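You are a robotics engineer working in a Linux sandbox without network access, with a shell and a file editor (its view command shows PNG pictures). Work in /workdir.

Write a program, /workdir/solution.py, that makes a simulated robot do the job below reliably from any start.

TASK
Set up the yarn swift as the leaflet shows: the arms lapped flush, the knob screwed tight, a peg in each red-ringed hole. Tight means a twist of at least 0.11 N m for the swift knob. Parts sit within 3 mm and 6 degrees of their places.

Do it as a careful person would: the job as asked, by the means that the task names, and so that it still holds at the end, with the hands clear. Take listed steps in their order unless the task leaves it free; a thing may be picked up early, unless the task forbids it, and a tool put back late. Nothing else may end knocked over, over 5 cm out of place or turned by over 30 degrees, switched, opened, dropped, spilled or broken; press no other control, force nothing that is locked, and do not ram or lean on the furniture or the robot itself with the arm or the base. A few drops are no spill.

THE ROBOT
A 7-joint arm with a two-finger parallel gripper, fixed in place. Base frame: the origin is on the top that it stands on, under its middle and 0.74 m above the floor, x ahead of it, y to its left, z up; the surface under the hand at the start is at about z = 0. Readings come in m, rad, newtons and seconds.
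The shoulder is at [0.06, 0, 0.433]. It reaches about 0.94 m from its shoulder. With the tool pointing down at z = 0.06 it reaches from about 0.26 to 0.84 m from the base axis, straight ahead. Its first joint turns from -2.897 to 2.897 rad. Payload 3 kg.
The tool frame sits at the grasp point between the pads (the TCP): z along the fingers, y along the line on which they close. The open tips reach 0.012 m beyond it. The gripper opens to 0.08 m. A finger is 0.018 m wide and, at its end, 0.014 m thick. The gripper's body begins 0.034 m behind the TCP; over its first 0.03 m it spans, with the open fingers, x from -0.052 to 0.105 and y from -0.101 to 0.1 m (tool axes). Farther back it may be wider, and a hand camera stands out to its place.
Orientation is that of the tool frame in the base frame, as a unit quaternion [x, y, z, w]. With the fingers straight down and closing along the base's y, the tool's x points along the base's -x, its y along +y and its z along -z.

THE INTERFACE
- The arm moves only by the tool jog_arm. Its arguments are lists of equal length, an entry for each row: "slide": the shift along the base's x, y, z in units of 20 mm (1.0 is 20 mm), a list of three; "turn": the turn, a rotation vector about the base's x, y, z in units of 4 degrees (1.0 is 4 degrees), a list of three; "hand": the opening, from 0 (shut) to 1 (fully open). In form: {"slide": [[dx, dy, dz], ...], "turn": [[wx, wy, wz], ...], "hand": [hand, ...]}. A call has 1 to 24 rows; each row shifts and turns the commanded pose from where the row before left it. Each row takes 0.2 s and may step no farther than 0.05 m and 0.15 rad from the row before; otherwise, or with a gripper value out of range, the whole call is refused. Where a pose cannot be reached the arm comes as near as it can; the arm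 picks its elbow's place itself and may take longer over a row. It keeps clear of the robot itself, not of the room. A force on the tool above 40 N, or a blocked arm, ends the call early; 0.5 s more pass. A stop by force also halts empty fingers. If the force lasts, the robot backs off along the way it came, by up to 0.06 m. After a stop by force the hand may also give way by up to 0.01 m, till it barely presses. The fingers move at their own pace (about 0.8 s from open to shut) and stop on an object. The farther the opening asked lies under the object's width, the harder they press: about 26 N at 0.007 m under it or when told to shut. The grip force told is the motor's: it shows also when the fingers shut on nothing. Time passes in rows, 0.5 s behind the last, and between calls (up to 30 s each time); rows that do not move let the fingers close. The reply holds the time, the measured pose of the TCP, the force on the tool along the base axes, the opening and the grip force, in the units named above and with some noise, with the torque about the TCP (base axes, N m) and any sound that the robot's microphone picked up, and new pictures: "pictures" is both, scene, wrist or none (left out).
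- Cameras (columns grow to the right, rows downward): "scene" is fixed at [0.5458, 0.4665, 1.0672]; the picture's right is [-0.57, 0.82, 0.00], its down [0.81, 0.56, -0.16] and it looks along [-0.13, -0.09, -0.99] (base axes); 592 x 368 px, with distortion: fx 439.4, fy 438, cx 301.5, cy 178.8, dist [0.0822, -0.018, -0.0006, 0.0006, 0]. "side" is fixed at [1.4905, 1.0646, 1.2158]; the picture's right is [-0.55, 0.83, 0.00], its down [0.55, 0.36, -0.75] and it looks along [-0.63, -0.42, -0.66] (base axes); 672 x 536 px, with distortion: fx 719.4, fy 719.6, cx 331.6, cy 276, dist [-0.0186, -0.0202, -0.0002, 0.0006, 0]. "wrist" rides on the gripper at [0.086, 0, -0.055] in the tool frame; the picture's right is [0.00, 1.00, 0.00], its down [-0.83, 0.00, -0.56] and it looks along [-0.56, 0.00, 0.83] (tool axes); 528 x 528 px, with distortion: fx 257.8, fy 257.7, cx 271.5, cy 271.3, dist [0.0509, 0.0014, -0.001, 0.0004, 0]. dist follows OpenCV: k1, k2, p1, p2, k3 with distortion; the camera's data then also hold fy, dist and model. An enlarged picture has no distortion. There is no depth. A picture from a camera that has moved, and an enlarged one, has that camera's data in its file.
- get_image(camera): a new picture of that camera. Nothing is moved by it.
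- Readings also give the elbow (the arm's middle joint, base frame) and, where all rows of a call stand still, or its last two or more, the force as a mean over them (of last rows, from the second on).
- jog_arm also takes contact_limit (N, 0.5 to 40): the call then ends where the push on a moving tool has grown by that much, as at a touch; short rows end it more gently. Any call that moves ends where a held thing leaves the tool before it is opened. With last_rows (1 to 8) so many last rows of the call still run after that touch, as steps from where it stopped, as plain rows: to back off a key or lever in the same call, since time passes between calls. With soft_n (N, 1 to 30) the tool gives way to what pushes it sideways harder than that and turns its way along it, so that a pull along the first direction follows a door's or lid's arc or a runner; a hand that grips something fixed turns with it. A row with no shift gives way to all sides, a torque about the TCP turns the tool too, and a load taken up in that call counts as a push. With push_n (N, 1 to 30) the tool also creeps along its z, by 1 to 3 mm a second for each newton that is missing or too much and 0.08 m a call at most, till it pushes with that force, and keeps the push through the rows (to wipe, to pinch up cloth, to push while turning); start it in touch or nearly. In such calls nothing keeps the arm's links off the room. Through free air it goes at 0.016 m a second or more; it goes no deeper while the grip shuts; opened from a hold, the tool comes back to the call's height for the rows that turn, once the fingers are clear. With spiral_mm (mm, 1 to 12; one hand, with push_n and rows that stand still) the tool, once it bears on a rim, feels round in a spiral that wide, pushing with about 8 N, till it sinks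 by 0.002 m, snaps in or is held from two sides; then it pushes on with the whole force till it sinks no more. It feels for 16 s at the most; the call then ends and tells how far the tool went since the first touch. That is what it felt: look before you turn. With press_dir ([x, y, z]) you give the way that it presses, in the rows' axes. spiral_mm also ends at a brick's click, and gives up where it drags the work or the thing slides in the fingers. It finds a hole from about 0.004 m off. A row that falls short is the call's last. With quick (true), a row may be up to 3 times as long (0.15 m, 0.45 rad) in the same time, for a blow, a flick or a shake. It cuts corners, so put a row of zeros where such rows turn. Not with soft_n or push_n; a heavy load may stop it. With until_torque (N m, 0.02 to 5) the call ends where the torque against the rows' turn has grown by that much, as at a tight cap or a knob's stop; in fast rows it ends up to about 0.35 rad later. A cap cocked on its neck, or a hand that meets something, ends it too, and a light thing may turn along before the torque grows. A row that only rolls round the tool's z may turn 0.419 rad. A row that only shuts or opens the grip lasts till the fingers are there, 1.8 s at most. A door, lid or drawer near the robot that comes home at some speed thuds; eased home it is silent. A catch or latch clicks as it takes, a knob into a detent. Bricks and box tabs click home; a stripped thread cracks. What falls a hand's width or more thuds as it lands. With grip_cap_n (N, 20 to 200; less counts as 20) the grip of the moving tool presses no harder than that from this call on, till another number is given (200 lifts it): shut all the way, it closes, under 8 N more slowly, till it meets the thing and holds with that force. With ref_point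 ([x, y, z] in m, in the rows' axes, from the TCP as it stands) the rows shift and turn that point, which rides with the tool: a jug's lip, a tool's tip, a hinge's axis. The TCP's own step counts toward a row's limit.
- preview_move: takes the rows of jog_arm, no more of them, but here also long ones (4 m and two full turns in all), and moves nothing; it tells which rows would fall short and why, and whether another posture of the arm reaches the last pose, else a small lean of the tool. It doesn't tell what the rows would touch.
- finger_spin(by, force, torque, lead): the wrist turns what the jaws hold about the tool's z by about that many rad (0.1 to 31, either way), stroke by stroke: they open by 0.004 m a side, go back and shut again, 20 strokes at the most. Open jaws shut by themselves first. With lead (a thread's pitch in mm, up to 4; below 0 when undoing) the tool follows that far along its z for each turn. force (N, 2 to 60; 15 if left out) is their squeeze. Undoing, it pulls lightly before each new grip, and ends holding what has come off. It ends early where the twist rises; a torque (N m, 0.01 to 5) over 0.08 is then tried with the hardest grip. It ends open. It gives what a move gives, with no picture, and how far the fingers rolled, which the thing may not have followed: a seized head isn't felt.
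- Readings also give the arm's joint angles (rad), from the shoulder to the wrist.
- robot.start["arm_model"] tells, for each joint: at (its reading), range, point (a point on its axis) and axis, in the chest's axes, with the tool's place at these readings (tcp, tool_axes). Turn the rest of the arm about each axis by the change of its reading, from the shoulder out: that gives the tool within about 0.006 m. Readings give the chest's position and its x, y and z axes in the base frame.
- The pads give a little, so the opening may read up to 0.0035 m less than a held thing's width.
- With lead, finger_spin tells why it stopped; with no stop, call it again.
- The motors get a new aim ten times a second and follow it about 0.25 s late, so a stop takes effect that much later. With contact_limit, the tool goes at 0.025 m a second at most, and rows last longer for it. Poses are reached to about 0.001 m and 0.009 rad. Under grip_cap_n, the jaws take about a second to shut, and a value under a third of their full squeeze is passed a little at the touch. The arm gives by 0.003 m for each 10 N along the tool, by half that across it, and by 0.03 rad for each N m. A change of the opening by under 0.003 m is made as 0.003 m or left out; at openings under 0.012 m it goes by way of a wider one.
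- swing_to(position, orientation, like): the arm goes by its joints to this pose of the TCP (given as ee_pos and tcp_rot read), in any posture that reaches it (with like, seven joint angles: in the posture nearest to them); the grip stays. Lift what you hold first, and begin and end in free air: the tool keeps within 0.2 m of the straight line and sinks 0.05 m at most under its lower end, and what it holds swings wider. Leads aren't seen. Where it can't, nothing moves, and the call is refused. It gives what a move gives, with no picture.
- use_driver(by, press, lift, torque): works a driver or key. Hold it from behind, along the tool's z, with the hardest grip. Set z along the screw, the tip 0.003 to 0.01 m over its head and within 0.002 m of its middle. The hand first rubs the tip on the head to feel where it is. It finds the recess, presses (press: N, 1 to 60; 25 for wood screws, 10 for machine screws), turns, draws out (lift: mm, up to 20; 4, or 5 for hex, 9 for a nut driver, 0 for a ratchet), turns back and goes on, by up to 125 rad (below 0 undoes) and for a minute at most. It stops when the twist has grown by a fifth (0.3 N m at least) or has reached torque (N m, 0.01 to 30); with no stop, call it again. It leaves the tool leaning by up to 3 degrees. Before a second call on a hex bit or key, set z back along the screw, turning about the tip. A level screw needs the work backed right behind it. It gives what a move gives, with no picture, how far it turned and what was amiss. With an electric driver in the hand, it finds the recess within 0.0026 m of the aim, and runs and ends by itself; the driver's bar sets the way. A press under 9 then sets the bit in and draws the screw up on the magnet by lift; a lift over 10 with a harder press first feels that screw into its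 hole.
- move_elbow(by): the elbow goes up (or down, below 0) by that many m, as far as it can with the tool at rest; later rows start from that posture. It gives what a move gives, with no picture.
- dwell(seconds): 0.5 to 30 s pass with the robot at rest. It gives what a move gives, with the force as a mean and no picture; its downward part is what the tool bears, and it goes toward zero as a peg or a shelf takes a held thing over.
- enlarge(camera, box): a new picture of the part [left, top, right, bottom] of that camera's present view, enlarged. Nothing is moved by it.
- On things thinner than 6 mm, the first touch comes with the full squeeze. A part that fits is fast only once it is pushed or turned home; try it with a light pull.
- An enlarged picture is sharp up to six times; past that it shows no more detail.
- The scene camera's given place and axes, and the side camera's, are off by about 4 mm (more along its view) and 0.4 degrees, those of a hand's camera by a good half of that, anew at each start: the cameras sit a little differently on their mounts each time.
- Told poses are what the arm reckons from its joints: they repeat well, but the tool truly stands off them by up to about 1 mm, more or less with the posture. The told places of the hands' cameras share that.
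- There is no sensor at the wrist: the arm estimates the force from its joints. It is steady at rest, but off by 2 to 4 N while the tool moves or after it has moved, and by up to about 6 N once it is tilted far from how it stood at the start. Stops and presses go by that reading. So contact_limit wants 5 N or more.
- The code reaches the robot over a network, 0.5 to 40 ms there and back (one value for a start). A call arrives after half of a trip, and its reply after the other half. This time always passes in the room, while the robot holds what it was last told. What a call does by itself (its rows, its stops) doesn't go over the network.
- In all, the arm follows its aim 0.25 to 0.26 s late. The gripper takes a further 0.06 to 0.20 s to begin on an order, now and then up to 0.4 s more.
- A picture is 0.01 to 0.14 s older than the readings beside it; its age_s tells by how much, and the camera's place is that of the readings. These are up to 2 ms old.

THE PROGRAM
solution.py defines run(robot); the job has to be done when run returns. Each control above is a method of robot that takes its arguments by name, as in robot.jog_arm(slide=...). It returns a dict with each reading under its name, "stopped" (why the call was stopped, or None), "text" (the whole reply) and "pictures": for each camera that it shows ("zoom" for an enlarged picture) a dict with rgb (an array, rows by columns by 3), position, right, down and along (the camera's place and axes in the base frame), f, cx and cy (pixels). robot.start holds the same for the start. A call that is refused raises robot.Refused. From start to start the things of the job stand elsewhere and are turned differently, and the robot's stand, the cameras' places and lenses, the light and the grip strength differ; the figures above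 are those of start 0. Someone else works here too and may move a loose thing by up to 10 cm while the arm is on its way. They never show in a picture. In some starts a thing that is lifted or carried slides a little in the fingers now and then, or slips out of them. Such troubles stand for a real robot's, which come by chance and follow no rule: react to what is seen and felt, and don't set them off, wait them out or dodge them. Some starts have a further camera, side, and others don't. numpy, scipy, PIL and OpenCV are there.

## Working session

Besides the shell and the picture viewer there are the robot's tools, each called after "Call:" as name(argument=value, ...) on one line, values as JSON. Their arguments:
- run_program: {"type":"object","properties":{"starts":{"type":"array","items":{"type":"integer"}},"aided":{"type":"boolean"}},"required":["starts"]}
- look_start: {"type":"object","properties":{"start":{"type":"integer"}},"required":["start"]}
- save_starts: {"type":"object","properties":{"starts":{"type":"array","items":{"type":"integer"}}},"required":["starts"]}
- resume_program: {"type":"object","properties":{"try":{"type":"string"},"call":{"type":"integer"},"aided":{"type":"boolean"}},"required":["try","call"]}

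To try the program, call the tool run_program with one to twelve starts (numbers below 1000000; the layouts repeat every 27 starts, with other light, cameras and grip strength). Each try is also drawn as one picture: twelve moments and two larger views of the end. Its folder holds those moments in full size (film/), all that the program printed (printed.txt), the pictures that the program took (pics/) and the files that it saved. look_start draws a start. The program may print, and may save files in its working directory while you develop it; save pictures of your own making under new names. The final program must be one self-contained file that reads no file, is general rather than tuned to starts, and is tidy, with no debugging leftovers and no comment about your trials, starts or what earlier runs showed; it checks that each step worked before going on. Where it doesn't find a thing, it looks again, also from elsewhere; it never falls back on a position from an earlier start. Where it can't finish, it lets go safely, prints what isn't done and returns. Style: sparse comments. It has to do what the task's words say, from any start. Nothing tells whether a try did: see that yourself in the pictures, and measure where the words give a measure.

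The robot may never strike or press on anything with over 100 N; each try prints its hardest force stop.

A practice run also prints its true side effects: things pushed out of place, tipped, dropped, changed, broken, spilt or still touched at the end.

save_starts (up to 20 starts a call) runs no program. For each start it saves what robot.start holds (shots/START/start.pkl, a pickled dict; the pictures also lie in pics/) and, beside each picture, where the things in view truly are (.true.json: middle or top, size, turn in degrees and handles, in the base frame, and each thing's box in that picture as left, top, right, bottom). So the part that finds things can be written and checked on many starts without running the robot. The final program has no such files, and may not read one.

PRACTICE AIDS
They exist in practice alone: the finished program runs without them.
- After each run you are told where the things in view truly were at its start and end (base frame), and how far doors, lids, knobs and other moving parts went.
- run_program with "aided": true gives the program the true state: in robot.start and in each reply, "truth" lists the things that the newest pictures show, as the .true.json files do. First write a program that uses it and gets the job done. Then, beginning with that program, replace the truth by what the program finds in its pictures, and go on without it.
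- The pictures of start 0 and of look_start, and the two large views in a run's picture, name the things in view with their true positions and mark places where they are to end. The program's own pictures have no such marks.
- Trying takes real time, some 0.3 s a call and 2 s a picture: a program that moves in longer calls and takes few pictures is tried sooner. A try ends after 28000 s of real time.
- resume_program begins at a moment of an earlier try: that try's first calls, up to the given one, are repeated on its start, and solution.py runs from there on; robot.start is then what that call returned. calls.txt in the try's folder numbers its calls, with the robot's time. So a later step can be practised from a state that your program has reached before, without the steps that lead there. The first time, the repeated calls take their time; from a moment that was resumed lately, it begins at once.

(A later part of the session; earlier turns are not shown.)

Call:
run_program(starts=[2795,2715,272,273,274,275,276,277,278,279,280,281])

```text
start 2795: the program ran to its end; ended at 696 s after 386 calls; force stops 0; side effects: none; picture: runs/080_start2795/film.png
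truly, at the start (base frame, m): swift foot middle [0.268, 0.365, 0.041], turned -158.0 degrees; thrust ring middle [0.409, 0.386, 0.005], turned 68.0 degrees; swift arm middle [0.297, 0.171, 0.009], turned -171.0 degrees; swift arm middle [0.317, 0.042, 0.009], turned -174.0 degrees; yarn peg middle [0.3, 0.593, 0.057], turned 90.0 degrees; yarn peg middle [0.3, 0.638, 0.057], turned 90.0 degrees; yarn peg middle [0.3, 0.683, 0.057], turned 90.0 degrees; yarn peg middle [0.3, 0.728, 0.057], turned 90.0 degrees; swift knob middle [0.411, 0.654, 0.014], turned -90.0 degrees; leaflet middle [0.033, 0.456, 0.133], turned 89.0 degrees; potted geranium middle [-0.35, 0.51, 0.11], turned 0.0 degrees
truly, at the end (base frame, m): swift foot middle [0.267, 0.364, 0.041], turned -158.0 degrees; thrust ring middle [0.268, 0.364, 0.045], turned 59.0 degrees; swift arm middle [0.267, 0.365, 0.058], turned -129.0 degrees; swift arm middle [0.267, 0.364, 0.058], turned 141.0 degrees; yarn peg middle [0.179, 0.255, 0.1], turned 151.0 degrees; yarn peg middle [0.355, 0.473, 0.1], turned 50.0 degrees; yarn peg middle [0.376, 0.276, 0.1], turned 126.0 degrees; yarn peg middle [0.158, 0.452, 0.1], turned -159.0 degrees; swift knob middle [0.267, 0.364, 0.082], turned -95.0 degrees; leaflet middle [0.033, 0.456, 0.133], turned 89.0 degrees

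start 2715: the program ran to its end; ended at 714 s after 369 calls; force stops 0; side effects: none; picture: runs/080_start2715/film.png
truly, at the start (base frame, m): swift foot middle [0.392, 0.361, 0.041], turned -127.0 degrees; thrust ring middle [0.242, 0.419, 0.005], turned 38.0 degrees; swift arm middle [0.644, 0.345, 0.009], turned 109.0 degrees; swift arm middle [0.803, 0.275, 0.009], turned -77.0 degrees; yarn peg middle [0.207, 0.3, 0.057], turned -180.0 degrees; yarn peg middle [0.162, 0.3, 0.057], turned -180.0 degrees; yarn peg middle [0.117, 0.3, 0.057], turned -180.0 degrees; yarn peg middle [0.072, 0.3, 0.057], turned -180.0 degrees; swift knob middle [0.112, 0.382, 0.014], turned -92.0 degrees; lantern cane middle [-0.12, 0.455, 0.047], turned -180.0 degrees; lantern cane middle [-0.12, 0.417, 0.047], turned -180.0 degrees; lantern cane middle [-0.12, 0.379, 0.047], turned -180.0 degrees; lantern cane middle [-0.12, 0.341, 0.047], turned -180.0 degrees; lantern cane middle [-0.12, 0.303, 0.047], turned -180.0 degrees; lantern cane middle [-0.12, 0.265, 0.047], turned -180.0 degrees; lantern ring middle [-0.25, 0.42, 0.007], turned -180.0 degrees
truly, at the end (base frame, m): swift foot middle [0.392, 0.361, 0.041], turned -127.0 degrees; thrust ring middle [0.392, 0.361, 0.045], turned 28.0 degrees; swift arm middle [0.392, 0.361, 0.058], turned 53.0 degrees; swift arm middle [0.392, 0.361, 0.058], turned -37.0 degrees; yarn peg middle [0.308, 0.249, 0.1], turned -129.0 degrees; yarn peg middle [0.476, 0.473, 0.1], turned -158.0 degrees; yarn peg middle [0.504, 0.277, 0.1], turned 102.0 degrees; yarn peg middle [0.28, 0.445, 0.1], turned -146.0 degrees; swift knob middle [0.392, 0.361, 0.082], turned -128.0 degrees

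start 272: the program ran to its end; ended at 773 s after 412 calls; force stops 0; side effects: none; picture: runs/080_start272/film.png
truly, at the start (base frame, m): swift foot middle [0.645, 0.045, 0.041], turned 77.0 degrees; thrust ring middle [0.469, -0.149, 0.005], turned 157.0 degrees; swift arm middle [0.691, -0.206, 0.009], turned 28.0 degrees; swift arm middle [0.778, -0.385, 0.009], turned -114.0 degrees; yarn peg middle [0.43, 0.065, 0.057], turned 135.0 degrees; yarn peg middle [0.398, 0.097, 0.057], turned 135.0 degrees; yarn peg middle [0.366, 0.129, 0.057], turned 135.0 degrees; yarn peg middle [0.334, 0.161, 0.057], turned 135.0 degrees; swift knob middle [0.492, -0.037, 0.014], turned -125.0 degrees; leaflet middle [0.364, -0.328, 0.133], turned 137.0 degrees
truly, at the end (base frame, m): swift foot middle [0.645, 0.045, 0.041], turned 76.0 degrees; thrust ring middle [0.645, 0.045, 0.045], turned -178.0 degrees; swift arm middle [0.645, 0.044, 0.058], turned 60.0 degrees; swift arm middle [0.645, 0.044, 0.058], turned -30.0 degrees; yarn peg middle [0.575, -0.077, 0.1], turned 67.0 degrees; yarn peg middle [0.714, 0.166, 0.1], turned 66.0 degrees; yarn peg middle [0.766, -0.025, 0.1], turned 157.0 degrees; yarn peg middle [0.523, 0.114, 0.1], turned 135.0 degrees; swift knob middle [0.645, 0.045, 0.082], turned -135.0 degrees
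Trying again: a part slipped out of the fingers

start 273: the program ran to its end; ended at 657 s after 348 calls; force stops 0; side effects: none; picture: runs/080_start273/film.png
truly, at the start (base frame, m): swift foot middle [0.484, 0.024, 0.041], turned 153.0 degrees; thrust ring middle [0.696, 0.033, 0.005], turned -50.0 degrees; swift arm middle [0.36, -0.183, 0.009], turned -31.0 degrees; swift arm middle [0.225, -0.25, 0.009], turned 140.0 degrees; yarn peg middle [0.631, 0.136, 0.057], turned 45.0 degrees; yarn peg middle [0.663, 0.168, 0.057], turned 45.0 degrees; yarn peg middle [0.695, 0.2, 0.057], turned 45.0 degrees; yarn peg middle [0.727, 0.232, 0.057], turned 45.0 degrees; swift knob middle [0.689, -0.064, 0.014], turned 159.0 degrees
truly, at the end (base frame, m): swift foot middle [0.484, 0.023, 0.041], turned 153.0 degrees; thrust ring middle [0.485, 0.023, 0.045], turned -50.0 degrees; swift arm middle [0.484, 0.023, 0.058], turned -23.0 degrees; swift arm middle [0.484, 0.023, 0.058], turned -112.0 degrees; yarn peg middle [0.614, -0.031, 0.1], turned -11.0 degrees; yarn peg middle [0.355, 0.076, 0.1], turned 163.0 degrees; yarn peg middle [0.431, -0.107, 0.1], turned 42.0 degrees; yarn peg middle [0.537, 0.153, 0.1], turned 62.0 degrees; swift knob middle [0.484, 0.023, 0.082], turned 163.0 degrees

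start 274: the program ran to its end; ended at 851 s after 475 calls; force stops 0; side effects: none; picture: runs/080_start274/film.png
truly, at the start (base frame, m): swift foot middle [0.359, 0.358, 0.041], turned -89.0 degrees; thrust ring middle [0.347, 0.195, 0.005], turned -3.0 degrees; swift arm middle [0.63, 0.323, 0.009], turned 63.0 degrees; swift arm middle [0.818, 0.332, 0.009], turned -83.0 degrees; yarn peg middle [0.207, 0.3, 0.057], turned -180.0 degrees; yarn peg middle [0.162, 0.3, 0.057], turned -180.0 degrees; yarn peg middle [0.117, 0.3, 0.057], turned -180.0 degrees; yarn peg middle [0.072, 0.3, 0.057], turned -180.0 degrees; swift knob middle [0.406, 0.501, 0.014], turned -88.0 degrees; leaflet middle [0.46, 0.021, 0.133], turned -180.0 degrees
truly, at the end (base frame, m): swift foot middle [0.359, 0.357, 0.041], turned -91.0 degrees; thrust ring middle [0.359, 0.358, 0.045], turned 30.0 degrees; swift arm middle [0.359, 0.357, 0.058], turned 44.0 degrees; swift arm middle [0.359, 0.357, 0.058], turned -46.0 degrees; yarn peg middle [0.258, 0.26, 0.1], turned -134.0 degrees; yarn peg middle [0.461, 0.454, 0.1], turned -155.0 degrees; yarn peg middle [0.456, 0.256, 0.1], turned -89.0 degrees; yarn peg middle [0.262, 0.458, 0.1], turned -155.0 degrees; swift knob middle [0.359, 0.357, 0.082], turned -102.0 degrees
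Trying again: a part slipped out of the fingers
Trying again: a part slipped out of the fingers

start 275: the program ran to its end; ended at 688 s after 372 calls; force stops 0; side effects: none; picture: runs/080_start275/film.png
truly, at the start (base frame, m): 
truly, at the end (base frame, m): swift foot middle [0.456, 0.257, 0.041], turned -52.0 degrees; thrust ring middle [0.456, 0.257, 0.045], turned 163.0 degrees; swift arm middle [0.456, 0.257, 0.058], turned -135.0 degrees; swift arm middle [0.456, 0.256, 0.058], turned -45.0 degrees; yarn peg middle [0.357, 0.158, 0.1], turned -134.0 degrees; yarn peg middle [0.556, 0.355, 0.1], turned 16.0 degrees; yarn peg middle [0.555, 0.157, 0.1], turned -88.0 degrees; yarn peg middle [0.357, 0.356, 0.1], turned -154.0 degrees; swift knob middle [0.456, 0.257, 0.082], turned 149.0 degrees; leaflet middle [0.442, 0.025, 0.133], turned 176.0 degrees

start 276: the program ran to its end; ended at 711 s after 391 calls; force stops 0; side effects: none; picture: runs/080_start276/film.png
truly, at the start (base frame, m): swift foot middle [0.564, 0.128, 0.041], turned -172.0 degrees; thrust ring middle [0.735, 0.036, 0.005], turned -151.0 degrees; swift arm middle [0.657, -0.177, 0.009], turned 80.0 degrees; swift arm middle [0.742, -0.364, 0.009], turned -146.0 degrees; yarn peg middle [0.43, 0.065, 0.057], turned 135.0 degrees; yarn peg middle [0.398, 0.097, 0.057], turned 135.0 degrees; yarn peg middle [0.366, 0.129, 0.057], turned 135.0 degrees; yarn peg middle [0.334, 0.161, 0.057], turned 135.0 degrees; swift knob middle [0.504, -0.079, 0.014], turned 176.0 degrees; lantern cane middle [0.281, 0.38, 0.047], turned 135.0 degrees; lantern cane middle [0.308, 0.407, 0.047], turned 135.0 degrees; lantern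 cane middle [0.254, 0.353, 0.047], turned 135.0 degrees; lantern cane middle [0.227, 0.326, 0.047], turned 135.0 degrees; lantern cane middle [0.2, 0.299, 0.047], turned 135.0 degrees; lantern cane middle [0.173, 0.272, 0.047], turned 135.0 degrees; lantern ring middle [0.191, 0.474, 0.007], turned 135.0 degrees
truly, at the end (base frame, m): swift foot middle [0.564, 0.127, 0.041], turned -172.0 degrees; thrust ring middle [0.564, 0.128, 0.045], turned -171.0 degrees; swift arm middle [0.563, 0.127, 0.058], turned 52.0 degrees; swift arm middle [0.564, 0.127, 0.058], turned -38.0 degrees; yarn peg middle [0.478, 0.016, 0.1], turned -133.0 degrees; yarn peg middle [0.649, 0.238, 0.1], turned -132.0 degrees; yarn peg middle [0.675, 0.042, 0.1], turned 136.0 degrees; yarn peg middle [0.452, 0.212, 0.1], turned 138.0 degrees; swift knob middle [0.564, 0.127, 0.082], turned -176.0 degrees; lantern cane middle [0.281, 0.38, 0.047], turned 135.0 degrees; lantern cane middle [0.308, 0.407, 0.047], turned 135.0 degrees; lantern cane middle [0.254, 0.353, 0.047], turned 135.0 degrees; lantern cane middle [0.227, 0.326, 0.047], turned 135.0 degrees; lantern cane middle [0.2, 0.299, 0.047], turned 135.0 degrees; lantern cane middle [0.173, 0.272, 0.047], turned 135.0 degrees
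Trying again: a part slipped out of the fingers

start 277: the program ran to its end; ended at 674 s after 359 calls; force stops 0; side effects: none; picture: runs/080_start277/film.png
truly, at the start (base frame, m): swift foot middle [0.549, 0.216, 0.041], turned -46.0 degrees; thrust ring middle [0.034, 0.403, 0.005], turned -154.0 degrees; swift arm middle [0.525, 0.443, 0.009], turned -166.0 degrees; swift arm middle [0.819, 0.275, 0.009], turned -97.0 degrees; yarn peg middle [0.207, 0.3, 0.057], turned -180.0 degrees; yarn peg middle [0.162, 0.3, 0.057], turned -180.0 degrees; yarn peg middle [0.117, 0.3, 0.057], turned -180.0 degrees; yarn peg middle [0.072, 0.3, 0.057], turned -180.0 degrees; swift knob middle [0.368, 0.282, 0.014], turned -160.0 degrees; leaflet middle [0.432, -0.051, 0.133], turned 178.0 degrees
truly, at the end (base frame, m): swift foot middle [0.549, 0.216, 0.041], turned -49.0 degrees; thrust ring middle [0.55, 0.217, 0.045], turned 134.0 degrees; swift arm middle [0.549, 0.216, 0.058], turned -143.0 degrees; swift arm middle [0.55, 0.216, 0.058], turned -53.0 degrees; yarn peg middle [0.437, 0.132, 0.1], turned 38.0 degrees; yarn peg middle [0.662, 0.3, 0.1], turned -174.0 degrees; yarn peg middle [0.633, 0.104, 0.1], turned -96.0 degrees; yarn peg middle [0.466, 0.328, 0.1], turned -162.0 degrees; swift knob middle [0.549, 0.216, 0.082], turned -155.0 degrees

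start 278: the program ran to its end; ended at 758 s after 443 calls; force stops 0; side effects: none; picture: runs/080_start278/film.png
truly, at the start (base frame, m): swift foot middle [0.414, -0.325, 0.041], turned 50.0 degrees; thrust ring middle [0.222, -0.241, 0.005], turned 48.0 degrees; swift arm middle [0.331, -0.572, 0.009], turned 17.0 degrees; swift arm middle [0.317, -0.696, 0.009], turned 175.0 degrees; yarn peg middle [0.3, -0.107, 0.057], turned 90.0 degrees; yarn peg middle [0.3, -0.062, 0.057], turned 90.0 degrees; yarn peg middle [0.3, -0.017, 0.057], turned 90.0 degrees; yarn peg middle [0.3, 0.028, 0.057], turned 90.0 degrees; swift knob middle [0.252, 0.082, 0.014], turned -42.0 degrees
truly, at the end (base frame, m): swift foot middle [0.414, -0.325, 0.041], turned 49.0 degrees; thrust ring middle [0.414, -0.325, 0.045], turned 31.0 degrees; swift arm middle [0.414, -0.325, 0.058], turned -8.0 degrees; swift arm middle [0.414, -0.325, 0.058], turned -98.0 degrees; yarn peg middle [0.552, -0.345, 0.1], turned 153.0 degrees; yarn peg middle [0.275, -0.306, 0.1], turned 142.0 degrees; yarn peg middle [0.394, -0.464, 0.1], turned 127.0 degrees; yarn peg middle [0.433, -0.186, 0.1], turned 112.0 degrees; swift knob middle [0.414, -0.325, 0.082], turned -39.0 degrees

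start 279: the program ran to its end; ended at 658 s after 353 calls; force stops 0; side effects: none; picture: runs/080_start279/film.png
truly, at the start (base frame, m): 
truly, at the end (base frame, m): swift foot middle [0.482, -0.074, 0.041], turned 93.0 degrees; thrust ring middle [0.483, -0.074, 0.045], turned 60.0 degrees; swift arm middle [0.482, -0.074, 0.058], turned 14.0 degrees; swift arm middle [0.482, -0.074, 0.058], turned -76.0 degrees; yarn peg middle [0.346, -0.109, 0.1], turned 179.0 degrees; yarn peg middle [0.617, -0.039, 0.1], turned -170.0 degrees; yarn peg middle [0.517, -0.21, 0.1], turned 99.0 degrees; yarn peg middle [0.447, 0.061, 0.1], turned -140.0 degrees; swift knob middle [0.482, -0.074, 0.082], turned 166.0 degrees

start 280: the program ran to its end; ended at 843 s after 483 calls; force stops 0; side effects: none; picture: runs/080_start280/film.png
truly, at the start (base frame, m): 
truly, at the end (base frame, m): swift foot middle [0.384, 0.291, 0.041], turned 175.0 degrees; thrust ring middle [0.384, 0.291, 0.045], turned 49.0 degrees; swift arm middle [0.384, 0.291, 0.058], turned 142.0 degrees; swift arm middle [0.385, 0.291, 0.058], turned -128.0 degrees; yarn peg middle [0.495, 0.205, 0.1], turned 143.0 degrees; yarn peg middle [0.273, 0.376, 0.1], turned 142.0 degrees; yarn peg middle [0.47, 0.401, 0.1], turned 52.0 degrees; yarn peg middle [0.298, 0.18, 0.1], turned -86.0 degrees; swift knob middle [0.384, 0.291, 0.082], turned 21.0 degrees; leaflet middle [0.116, 0.393, 0.133], turned 100.0 degrees

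start 281: the program ran to its end; ended at 731 s after 394 calls; force stops 0; side effects: none; picture: runs/080_start281/film.png
truly, at the start (base frame, m): swift foot middle [0.364, -0.175, 0.041], turned 112.0 degrees; thrust ring middle [0.67, 0.014, 0.005], turned 3.0 degrees; swift arm middle [0.144, -0.276, 0.009], turned -38.0 degrees; swift arm middle [0.255, -0.273, 0.009], turned 133.0 degrees; yarn peg middle [0.631, 0.136, 0.057], turned 45.0 degrees; yarn peg middle [0.663, 0.168, 0.057], turned 45.0 degrees; yarn peg middle [0.695, 0.2, 0.057], turned 45.0 degrees; yarn peg middle [0.726, 0.232, 0.057], turned 45.0 degrees; swift knob middle [0.816, 0.115, 0.014], turned 17.0 degrees
truly, at the end (base frame, m): swift foot middle [0.364, -0.173, 0.041], turned 108.0 degrees; thrust ring middle [0.364, -0.174, 0.045], turned -10.0 degrees; swift arm middle [0.364, -0.173, 0.058], turned -47.0 degrees; swift arm middle [0.364, -0.173, 0.058], turned -137.0 degrees; yarn peg middle [0.459, -0.276, 0.1], turned -41.0 degrees; yarn peg middle [0.268, -0.071, 0.1], turned 157.0 degrees; yarn peg middle [0.467, -0.078, 0.1], turned 38.0 degrees; yarn peg middle [0.261, -0.269, 0.1], turned 48.0 degrees; swift knob middle [0.364, -0.173, 0.082], turned 9.0 degrees
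```

```bash
cd /workdir/dev; cp -r src src_v8; cp ../solution.py final_v8.py; md5sum ../solution.py
```

```text
f2c623bc8753d12dbf8261aa3ab2dd13  ../solution.py
```

Call:
run_program(starts=[282,283,284,285,286,287,288,289,290,291,292,293])

```text
start 282: the program ran to its end; ended at 720 s after 389 calls; force stops 0; side effects: none; picture: runs/081_start282/film.png
truly, at the start (base frame, m): swift foot middle [0.597, -0.101, 0.041], turned 39.0 degrees; thrust ring middle [0.472, 0.121, 0.005], turned 31.0 degrees; swift arm middle [0.387, -0.144, 0.009], turned 112.0 degrees; swift arm middle [0.227, -0.277, 0.009], turned 149.0 degrees; yarn peg middle [0.631, 0.136, 0.057], turned 45.0 degrees; yarn peg middle [0.663, 0.168, 0.057], turned 45.0 degrees; yarn peg middle [0.695, 0.2, 0.057], turned 45.0 degrees; yarn peg middle [0.726, 0.232, 0.057], turned 45.0 degrees; swift knob middle [0.776, 0.096, 0.014], turned -151.0 degrees; leaflet middle [0.309, 0.248, 0.133], turned 56.0 degrees
truly, at the end (base frame, m): swift foot middle [0.597, -0.101, 0.041], turned 40.0 degrees; thrust ring middle [0.597, -0.101, 0.045], turned 21.0 degrees; swift arm middle [0.596, -0.102, 0.058], turned 112.0 degrees; swift arm middle [0.597, -0.102, 0.058], turned -158.0 degrees; yarn peg middle [0.65, -0.231, 0.1], turned 119.0 degrees; yarn peg middle [0.543, 0.027, 0.1], turned 107.0 degrees; yarn peg middle [0.726, -0.049, 0.1], turned 17.0 degrees; yarn peg middle [0.467, -0.155, 0.1], turned 47.0 degrees; swift knob middle [0.597, -0.101, 0.082], turned -162.0 degrees
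Trying again: a part slipped out of the fingers

start 283: the program ran to its end; ended at 683 s after 365 calls; force stops 0; side effects: none; picture: runs/081_start283/film.png
truly, at the start (base frame, m): swift foot middle [0.439, -0.394, 0.041], turned 131.0 degrees; thrust ring middle [0.282, -0.1, 0.005], turned -110.0 degrees; swift arm middle [0.38, -0.657, 0.009], turned -16.0 degrees; swift arm middle [0.273, -0.797, 0.009], turned -176.0 degrees; yarn peg middle [0.35, -0.257, 0.057], turned 90.0 degrees; yarn peg middle [0.35, -0.212, 0.057], turned 90.0 degrees; yarn peg middle [0.35, -0.167, 0.057], turned 90.0 degrees; yarn peg middle [0.35, -0.122, 0.057], turned 90.0 degrees; swift knob middle [0.469, -0.091, 0.014], turned -160.0 degrees; leaflet middle [0.054, -0.455, 0.133], turned 90.0 degrees; lantern cane middle [0.315, 0.07, 0.047], turned 90.0 degrees; lantern cane middle [0.353, 0.07, 0.047], turned 90.0 degrees; lantern cane middle [0.391, 0.07, 0.047], turned 90.0 degrees
truly, at the end (base frame, m): swift foot middle [0.439, -0.394, 0.041], turned 130.0 degrees; thrust ring middle [0.438, -0.394, 0.045], turned -112.0 degrees; swift arm middle [0.438, -0.394, 0.058], turned -105.0 degrees; swift arm middle [0.438, -0.394, 0.058], turned -15.0 degrees; yarn peg middle [0.401, -0.529, 0.1], turned 74.0 degrees; yarn peg middle [0.475, -0.259, 0.1], turned 74.0 degrees; yarn peg middle [0.574, -0.43, 0.1], turned -15.0 degrees; yarn peg middle [0.303, -0.357, 0.1], turned 93.0 degrees; swift knob middle [0.439, -0.394, 0.082], turned -166.0 degrees; leaflet middle [0.054, -0.455, 0.133], turned 90.0 degrees

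start 284: the program ran to its end; ended at 651 s after 351 calls; force stops 0; side effects: none; picture: runs/081_start284/film.png
truly, at the start (base frame, m): swift foot middle [0.268, 0.365, 0.041], turned -158.0 degrees; thrust ring middle [0.409, 0.386, 0.005], turned 68.0 degrees; swift arm middle [0.297, 0.171, 0.009], turned -171.0 degrees; swift arm middle [0.317, 0.042, 0.009], turned -174.0 degrees; yarn peg middle [0.3, 0.593, 0.057], turned 90.0 degrees; yarn peg middle [0.3, 0.638, 0.057], turned 90.0 degrees; yarn peg middle [0.3, 0.683, 0.057], turned 90.0 degrees; yarn peg middle [0.3, 0.728, 0.057], turned 90.0 degrees; swift knob middle [0.411, 0.654, 0.014], turned -90.0 degrees
truly, at the end (base frame, m): swift foot middle [0.268, 0.364, 0.041], turned -158.0 degrees; thrust ring middle [0.268, 0.365, 0.045], turned 83.0 degrees; swift arm middle [0.268, 0.364, 0.058], turned -143.0 degrees; swift arm middle [0.268, 0.364, 0.058], turned -53.0 degrees; yarn peg middle [0.156, 0.28, 0.1], turned -143.0 degrees; yarn peg middle [0.38, 0.448, 0.1], turned 37.0 degrees; yarn peg middle [0.351, 0.251, 0.1], turned 127.0 degrees; yarn peg middle [0.184, 0.476, 0.1], turned 85.0 degrees; swift knob middle [0.268, 0.364, 0.082], turned -83.0 degrees; leaflet middle [0.033, 0.456, 0.133], turned 89.0 degrees

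start 285: the simulator could not run this start; take another

start 286: the program ran to its end; ended at 702 s after 374 calls; force stops 0; side effects: none; picture: runs/081_start286/film.png
truly, at the start (base frame, m): swift foot middle [0.538, -0.082, 0.041], turned -157.0 degrees; thrust ring middle [0.51, 0.091, 0.005], turned 142.0 degrees; swift arm middle [0.739, -0.226, 0.009], turned -152.0 degrees; swift arm middle [0.774, -0.386, 0.009], turned -129.0 degrees; yarn peg middle [0.43, 0.065, 0.057], turned 135.0 degrees; yarn peg middle [0.398, 0.097, 0.057], turned 135.0 degrees; yarn peg middle [0.366, 0.129, 0.057], turned 135.0 degrees; yarn peg middle [0.334, 0.161, 0.057], turned 135.0 degrees; swift knob middle [0.371, -0.014, 0.014], turned 42.0 degrees; leaflet middle [0.378, -0.318, 0.133], turned 140.0 degrees
truly, at the end (base frame, m): swift foot middle [0.537, -0.083, 0.041], turned -159.0 degrees; thrust ring middle [0.537, -0.083, 0.045], turned 132.0 degrees; swift arm middle [0.538, -0.084, 0.058], turned -173.0 degrees; swift arm middle [0.538, -0.084, 0.058], turned -83.0 degrees; yarn peg middle [0.399, -0.1, 0.1], turned -180.0 degrees; yarn peg middle [0.677, -0.068, 0.1], turned -168.0 degrees; yarn peg middle [0.554, -0.223, 0.1], turned 91.0 degrees; yarn peg middle [0.521, 0.056, 0.1], turned 132.0 degrees; swift knob middle [0.537, -0.083, 0.082], turned 49.0 degrees

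start 287: the program ran to its end; ended at 661 s after 351 calls; force stops 0; side effects: none; picture: runs/081_start287/film.png
truly, at the start (base frame, m): 
truly, at the end (base frame, m): swift foot middle [0.631, -0.003, 0.041], turned -138.0 degrees; thrust ring middle [0.631, -0.002, 0.045], turned 125.0 degrees; swift arm middle [0.63, -0.003, 0.058], turned -157.0 degrees; swift arm middle [0.631, -0.003, 0.058], turned -67.0 degrees; yarn peg middle [0.501, -0.057, 0.1], turned 29.0 degrees; yarn peg middle [0.76, 0.052, 0.1], turned 28.0 degrees; yarn peg middle [0.685, -0.132, 0.1], turned 108.0 degrees; yarn peg middle [0.576, 0.126, 0.1], turned 137.0 degrees; swift knob middle [0.631, -0.003, 0.082], turned -157.0 degrees

start 288: the program ran to its end; ended at 915 s after 469 calls; force stops 0; side effects: none; picture: runs/081_start288/film.png
truly, at the start (base frame, m): swift foot middle [0.443, 0.384, 0.041], turned -130.0 degrees; thrust ring middle [0.39, 0.195, 0.005], turned -73.0 degrees; swift arm middle [0.675, 0.342, 0.009], turned -73.0 degrees; swift arm middle [0.815, 0.263, 0.009], turned -86.0 degrees; yarn peg middle [0.207, 0.3, 0.057], turned -180.0 degrees; yarn peg middle [0.162, 0.3, 0.057], turned -180.0 degrees; yarn peg middle [0.117, 0.3, 0.057], turned -180.0 degrees; yarn peg middle [0.072, 0.3, 0.057], turned -180.0 degrees; swift knob middle [0.258, 0.391, 0.014], turned 79.0 degrees; leaflet middle [0.436, -0.001, 0.133], turned 171.0 degrees
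truly, at the end (base frame, m): swift foot middle [0.443, 0.383, 0.041], turned -130.0 degrees; thrust ring middle [0.443, 0.383, 0.045], turned -73.0 degrees; swift arm middle [0.443, 0.383, 0.058], turned -128.0 degrees; swift arm middle [0.443, 0.383, 0.058], turned -38.0 degrees; yarn peg middle [0.357, 0.272, 0.1], turned -127.0 degrees; yarn peg middle [0.529, 0.494, 0.1], turned -158.0 degrees; yarn peg middle [0.554, 0.297, 0.1], turned 100.0 degrees; yarn peg middle [0.332, 0.469, 0.1], turned -146.0 degrees; swift knob middle [0.443, 0.383, 0.082], turned -83.0 degrees
Trying again: a part slipped out of the fingers

start 289: the program ran to its end; ended at 708 s after 374 calls; force stops 0; side effects: none; picture: runs/081_start289/film.png
truly, at the start (base frame, m): swift foot middle [0.704, -0.095, 0.041], turned 127.0 degrees; thrust ring middle [0.606, 0.046, 0.005], turned -9.0 degrees; swift arm middle [0.695, -0.307, 0.009], turned -139.0 degrees; swift arm middle [0.822, -0.325, 0.009], turned -135.0 degrees; yarn peg middle [0.43, 0.065, 0.057], turned 135.0 degrees; yarn peg middle [0.398, 0.097, 0.057], turned 135.0 degrees; yarn peg middle [0.366, 0.129, 0.057], turned 135.0 degrees; yarn peg middle [0.334, 0.161, 0.057], turned 135.0 degrees; swift knob middle [0.489, -0.019, 0.014], turned 172.0 degrees; lantern cane middle [0.281, 0.38, 0.047], turned 135.0 degrees; lantern cane middle [0.254, 0.353, 0.047], turned 135.0 degrees; lantern cane middle [0.308, 0.407, 0.047], turned 135.0 degrees; lantern cane middle [0.227, 0.326, 0.047], turned 135.0 degrees; lantern cane middle [0.2, 0.299, 0.047], turned 135.0 degrees; lantern cane middle [0.173, 0.272, 0.047], turned 135.0 degrees
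truly, at the end (base frame, m): swift foot middle [0.705, -0.095, 0.041], turned 126.0 degrees; thrust ring middle [0.705, -0.095, 0.045], turned -1.0 degrees; swift arm middle [0.705, -0.095, 0.058], turned -158.0 degrees; swift arm middle [0.705, -0.095, 0.058], turned -68.0 degrees; yarn peg middle [0.575, -0.147, 0.1], turned 28.0 degrees; yarn peg middle [0.834, -0.042, 0.1], turned 27.0 degrees; yarn peg middle [0.758, -0.225, 0.1], turned 106.0 degrees; yarn peg middle [0.652, 0.035, 0.1], turned 136.0 degrees; swift knob middle [0.705, -0.095, 0.082], turned 176.0 degrees

start 290: the program ran to its end; ended at 660 s after 355 calls; force stops 0; side effects: none; picture: runs/081_start290/film.png
truly, at the start (base frame, m): swift foot middle [0.488, 0.227, 0.041], turned -176.0 degrees; thrust ring middle [0.497, 0.414, 0.005], turned -175.0 degrees; swift arm middle [0.298, 0.307, 0.009], turned 80.0 degrees; swift arm middle [0.316, -0.024, 0.009], turned -158.0 degrees; yarn peg middle [0.35, 0.543, 0.057], turned 90.0 degrees; yarn peg middle [0.35, 0.588, 0.057], turned 90.0 degrees; yarn peg middle [0.35, 0.633, 0.057], turned 90.0 degrees; yarn peg middle [0.35, 0.678, 0.057], turned 90.0 degrees; swift knob middle [0.473, 0.69, 0.014], turned -160.0 degrees; leaflet middle [0.089, 0.377, 0.133], turned 103.0 degrees; potted geranium middle [-0.3, 0.46, 0.11], turned 0.0 degrees
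truly, at the end (base frame, m): swift foot middle [0.488, 0.227, 0.041], turned -176.0 degrees; thrust ring middle [0.489, 0.227, 0.045], turned -175.0 degrees; swift arm middle [0.489, 0.226, 0.058], turned 158.0 degrees; swift arm middle [0.488, 0.227, 0.058], turned -112.0 degrees; yarn peg middle [0.618, 0.173, 0.1], turned 156.0 degrees; yarn peg middle [0.359, 0.28, 0.1], turned 158.0 degrees; yarn peg middle [0.542, 0.356, 0.1], turned 68.0 degrees; yarn peg middle [0.435, 0.097, 0.1], turned 85.0 degrees; swift knob middle [0.488, 0.227, 0.082], turned 179.0 degrees

start 291: the program ran to its end; ended at 669 s after 364 calls; force stops 0; side effects: none; picture: runs/081_start291/film.png
truly, at the start (base frame, m): swift foot middle [0.469, -0.064, 0.041], turned -78.0 degrees; thrust ring middle [0.385, 0.188, 0.005], turned 23.0 degrees; swift arm middle [0.654, -0.19, 0.009], turned 33.0 degrees; swift arm middle [0.747, -0.37, 0.009], turned -141.0 degrees; yarn peg middle [0.359, 0.065, 0.057], turned 135.0 degrees; yarn peg middle [0.327, 0.097, 0.057], turned 135.0 degrees; yarn peg middle [0.295, 0.129, 0.057], turned 135.0 degrees; yarn peg middle [0.263, 0.161, 0.057], turned 135.0 degrees; swift knob middle [0.273, -0.031, 0.014], turned -99.0 degrees; leaflet middle [0.357, -0.354, 0.133], turned 128.0 degrees
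truly, at the end (base frame, m): swift foot middle [0.469, -0.064, 0.041], turned -86.0 degrees; thrust ring middle [0.469, -0.064, 0.045], turned -24.0 degrees; swift arm middle [0.469, -0.063, 0.058], turned 18.0 degrees; swift arm middle [0.469, -0.063, 0.058], turned -72.0 degrees; yarn peg middle [0.336, -0.106, 0.1], turned 42.0 degrees; yarn peg middle [0.602, -0.02, 0.1], turned -168.0 degrees; yarn peg middle [0.512, -0.196, 0.1], turned 93.0 degrees; yarn peg middle [0.425, 0.07, 0.1], turned 63.0 degrees; swift knob middle [0.469, -0.064, 0.082], turned -101.0 degrees

start 292: the program ran to its end; ended at 687 s after 367 calls; force stops 0; side effects: none; picture: runs/081_start292/film.png
truly, at the start (base frame, m): swift foot middle [0.333, 0.249, 0.041], turned 135.0 degrees; thrust ring middle [0.502, 0.28, 0.005], turned 70.0 degrees; swift arm middle [0.652, 0.311, 0.009], turned -112.0 degrees; swift arm middle [0.787, 0.279, 0.009], turned -89.0 degrees; yarn peg middle [0.207, 0.3, 0.057], turned -180.0 degrees; yarn peg middle [0.162, 0.3, 0.057], turned -180.0 degrees; yarn peg middle [0.117, 0.3, 0.057], turned -180.0 degrees; yarn peg middle [0.072, 0.3, 0.057], turned -180.0 degrees; swift knob middle [0.383, 0.4, 0.014], turned -58.0 degrees
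truly, at the end (base frame, m): swift foot middle [0.333, 0.249, 0.041], turned 134.0 degrees; thrust ring middle [0.334, 0.249, 0.045], turned 69.0 degrees; swift arm middle [0.334, 0.249, 0.058], turned -136.0 degrees; swift arm middle [0.334, 0.248, 0.058], turned -46.0 degrees; yarn peg middle [0.233, 0.151, 0.1], turned -147.0 degrees; yarn peg middle [0.434, 0.347, 0.1], turned -165.0 degrees; yarn peg middle [0.432, 0.148, 0.1], turned 94.0 degrees; yarn peg middle [0.235, 0.348, 0.1], turned -117.0 degrees; swift knob middle [0.333, 0.249, 0.082], turned -52.0 degrees

start 293: the program ran to its end; ended at 667 s after 367 calls; force stops 0; side effects: none; picture: runs/081_start293/film.png
truly, at the start (base frame, m): swift foot middle [0.234, 0.457, 0.041], turned 90.0 degrees; thrust ring middle [0.382, 0.328, 0.005], turned -92.0 degrees; swift arm middle [0.3, 0.184, 0.009], turned -162.0 degrees; swift arm middle [0.334, -0.02, 0.009], turned 174.0 degrees; yarn peg middle [0.3, 0.593, 0.057], turned 90.0 degrees; yarn peg middle [0.3, 0.638, 0.057], turned 90.0 degrees; yarn peg middle [0.3, 0.683, 0.057], turned 90.0 degrees; yarn peg middle [0.3, 0.728, 0.057], turned 90.0 degrees; swift knob middle [0.488, 0.718, 0.014], turned -78.0 degrees; leaflet middle [-0.033, 0.434, 0.133], turned 91.0 degrees
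truly, at the end (base frame, m): swift foot middle [0.234, 0.457, 0.041], turned 88.0 degrees; thrust ring middle [0.234, 0.457, 0.045], turned -104.0 degrees; swift arm middle [0.234, 0.457, 0.058], turned -143.0 degrees; swift arm middle [0.234, 0.457, 0.058], turned -53.0 degrees; yarn peg middle [0.149, 0.568, 0.1], turned 116.0 degrees; yarn peg middle [0.319, 0.345, 0.1], turned 139.0 degrees; yarn peg middle [0.345, 0.542, 0.1], turned 37.0 degrees; yarn peg middle [0.122, 0.372, 0.1], turned 37.0 degrees; swift knob middle [0.234, 0.457, 0.082], turned -112.0 degrees; leaflet middle [-0.033, 0.434, 0.133], turned 91.0 degrees
```

```bash
cd /workdir; md5sum solution.py dev/final_v8.py; ls runs | tail -14; for d in runs/080_* runs/081_*; do echo "$d: $(cat $d/printed.txt 2>/dev/null | tr '\n' '|')"; done
```

```text
f2c623bc8753d12dbf8261aa3ab2dd13  solution.py
f2c623bc8753d12dbf8261aa3ab2dd13  dev/final_v8.py
080_start2795
080_start280
080_start281
081_start282
081_start283
081_start284
081_start286
081_start287
081_start288
081_start289
081_start290
081_start291
081_start292
081_start293
runs/080_start2715: 
runs/080_start272: Trying again: a part slipped out of the fingers|
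runs/080_start273: 
runs/080_start274: Trying again: a part slipped out of the fingers|Trying again: a part slipped out of the fingers|
runs/080_start275: 
runs/080_start276: Trying again: a part slipped out of the fingers|
runs/080_start277: 
runs/080_start278: 
runs/080_start279: 
runs/080_start2795: 
runs/080_start280: 
runs/080_start281: 
runs/081_start282: Trying again: a part slipped out of the fingers|
runs/081_start283: 
runs/081_start284: 
runs/081_start286: 
runs/081_start287: 
runs/081_start288: Trying again: a part slipped out of the fingers|
runs/081_start289: 
runs/081_start290: 
runs/081_start291: 
runs/081_start292: 
runs/081_start293: 
```

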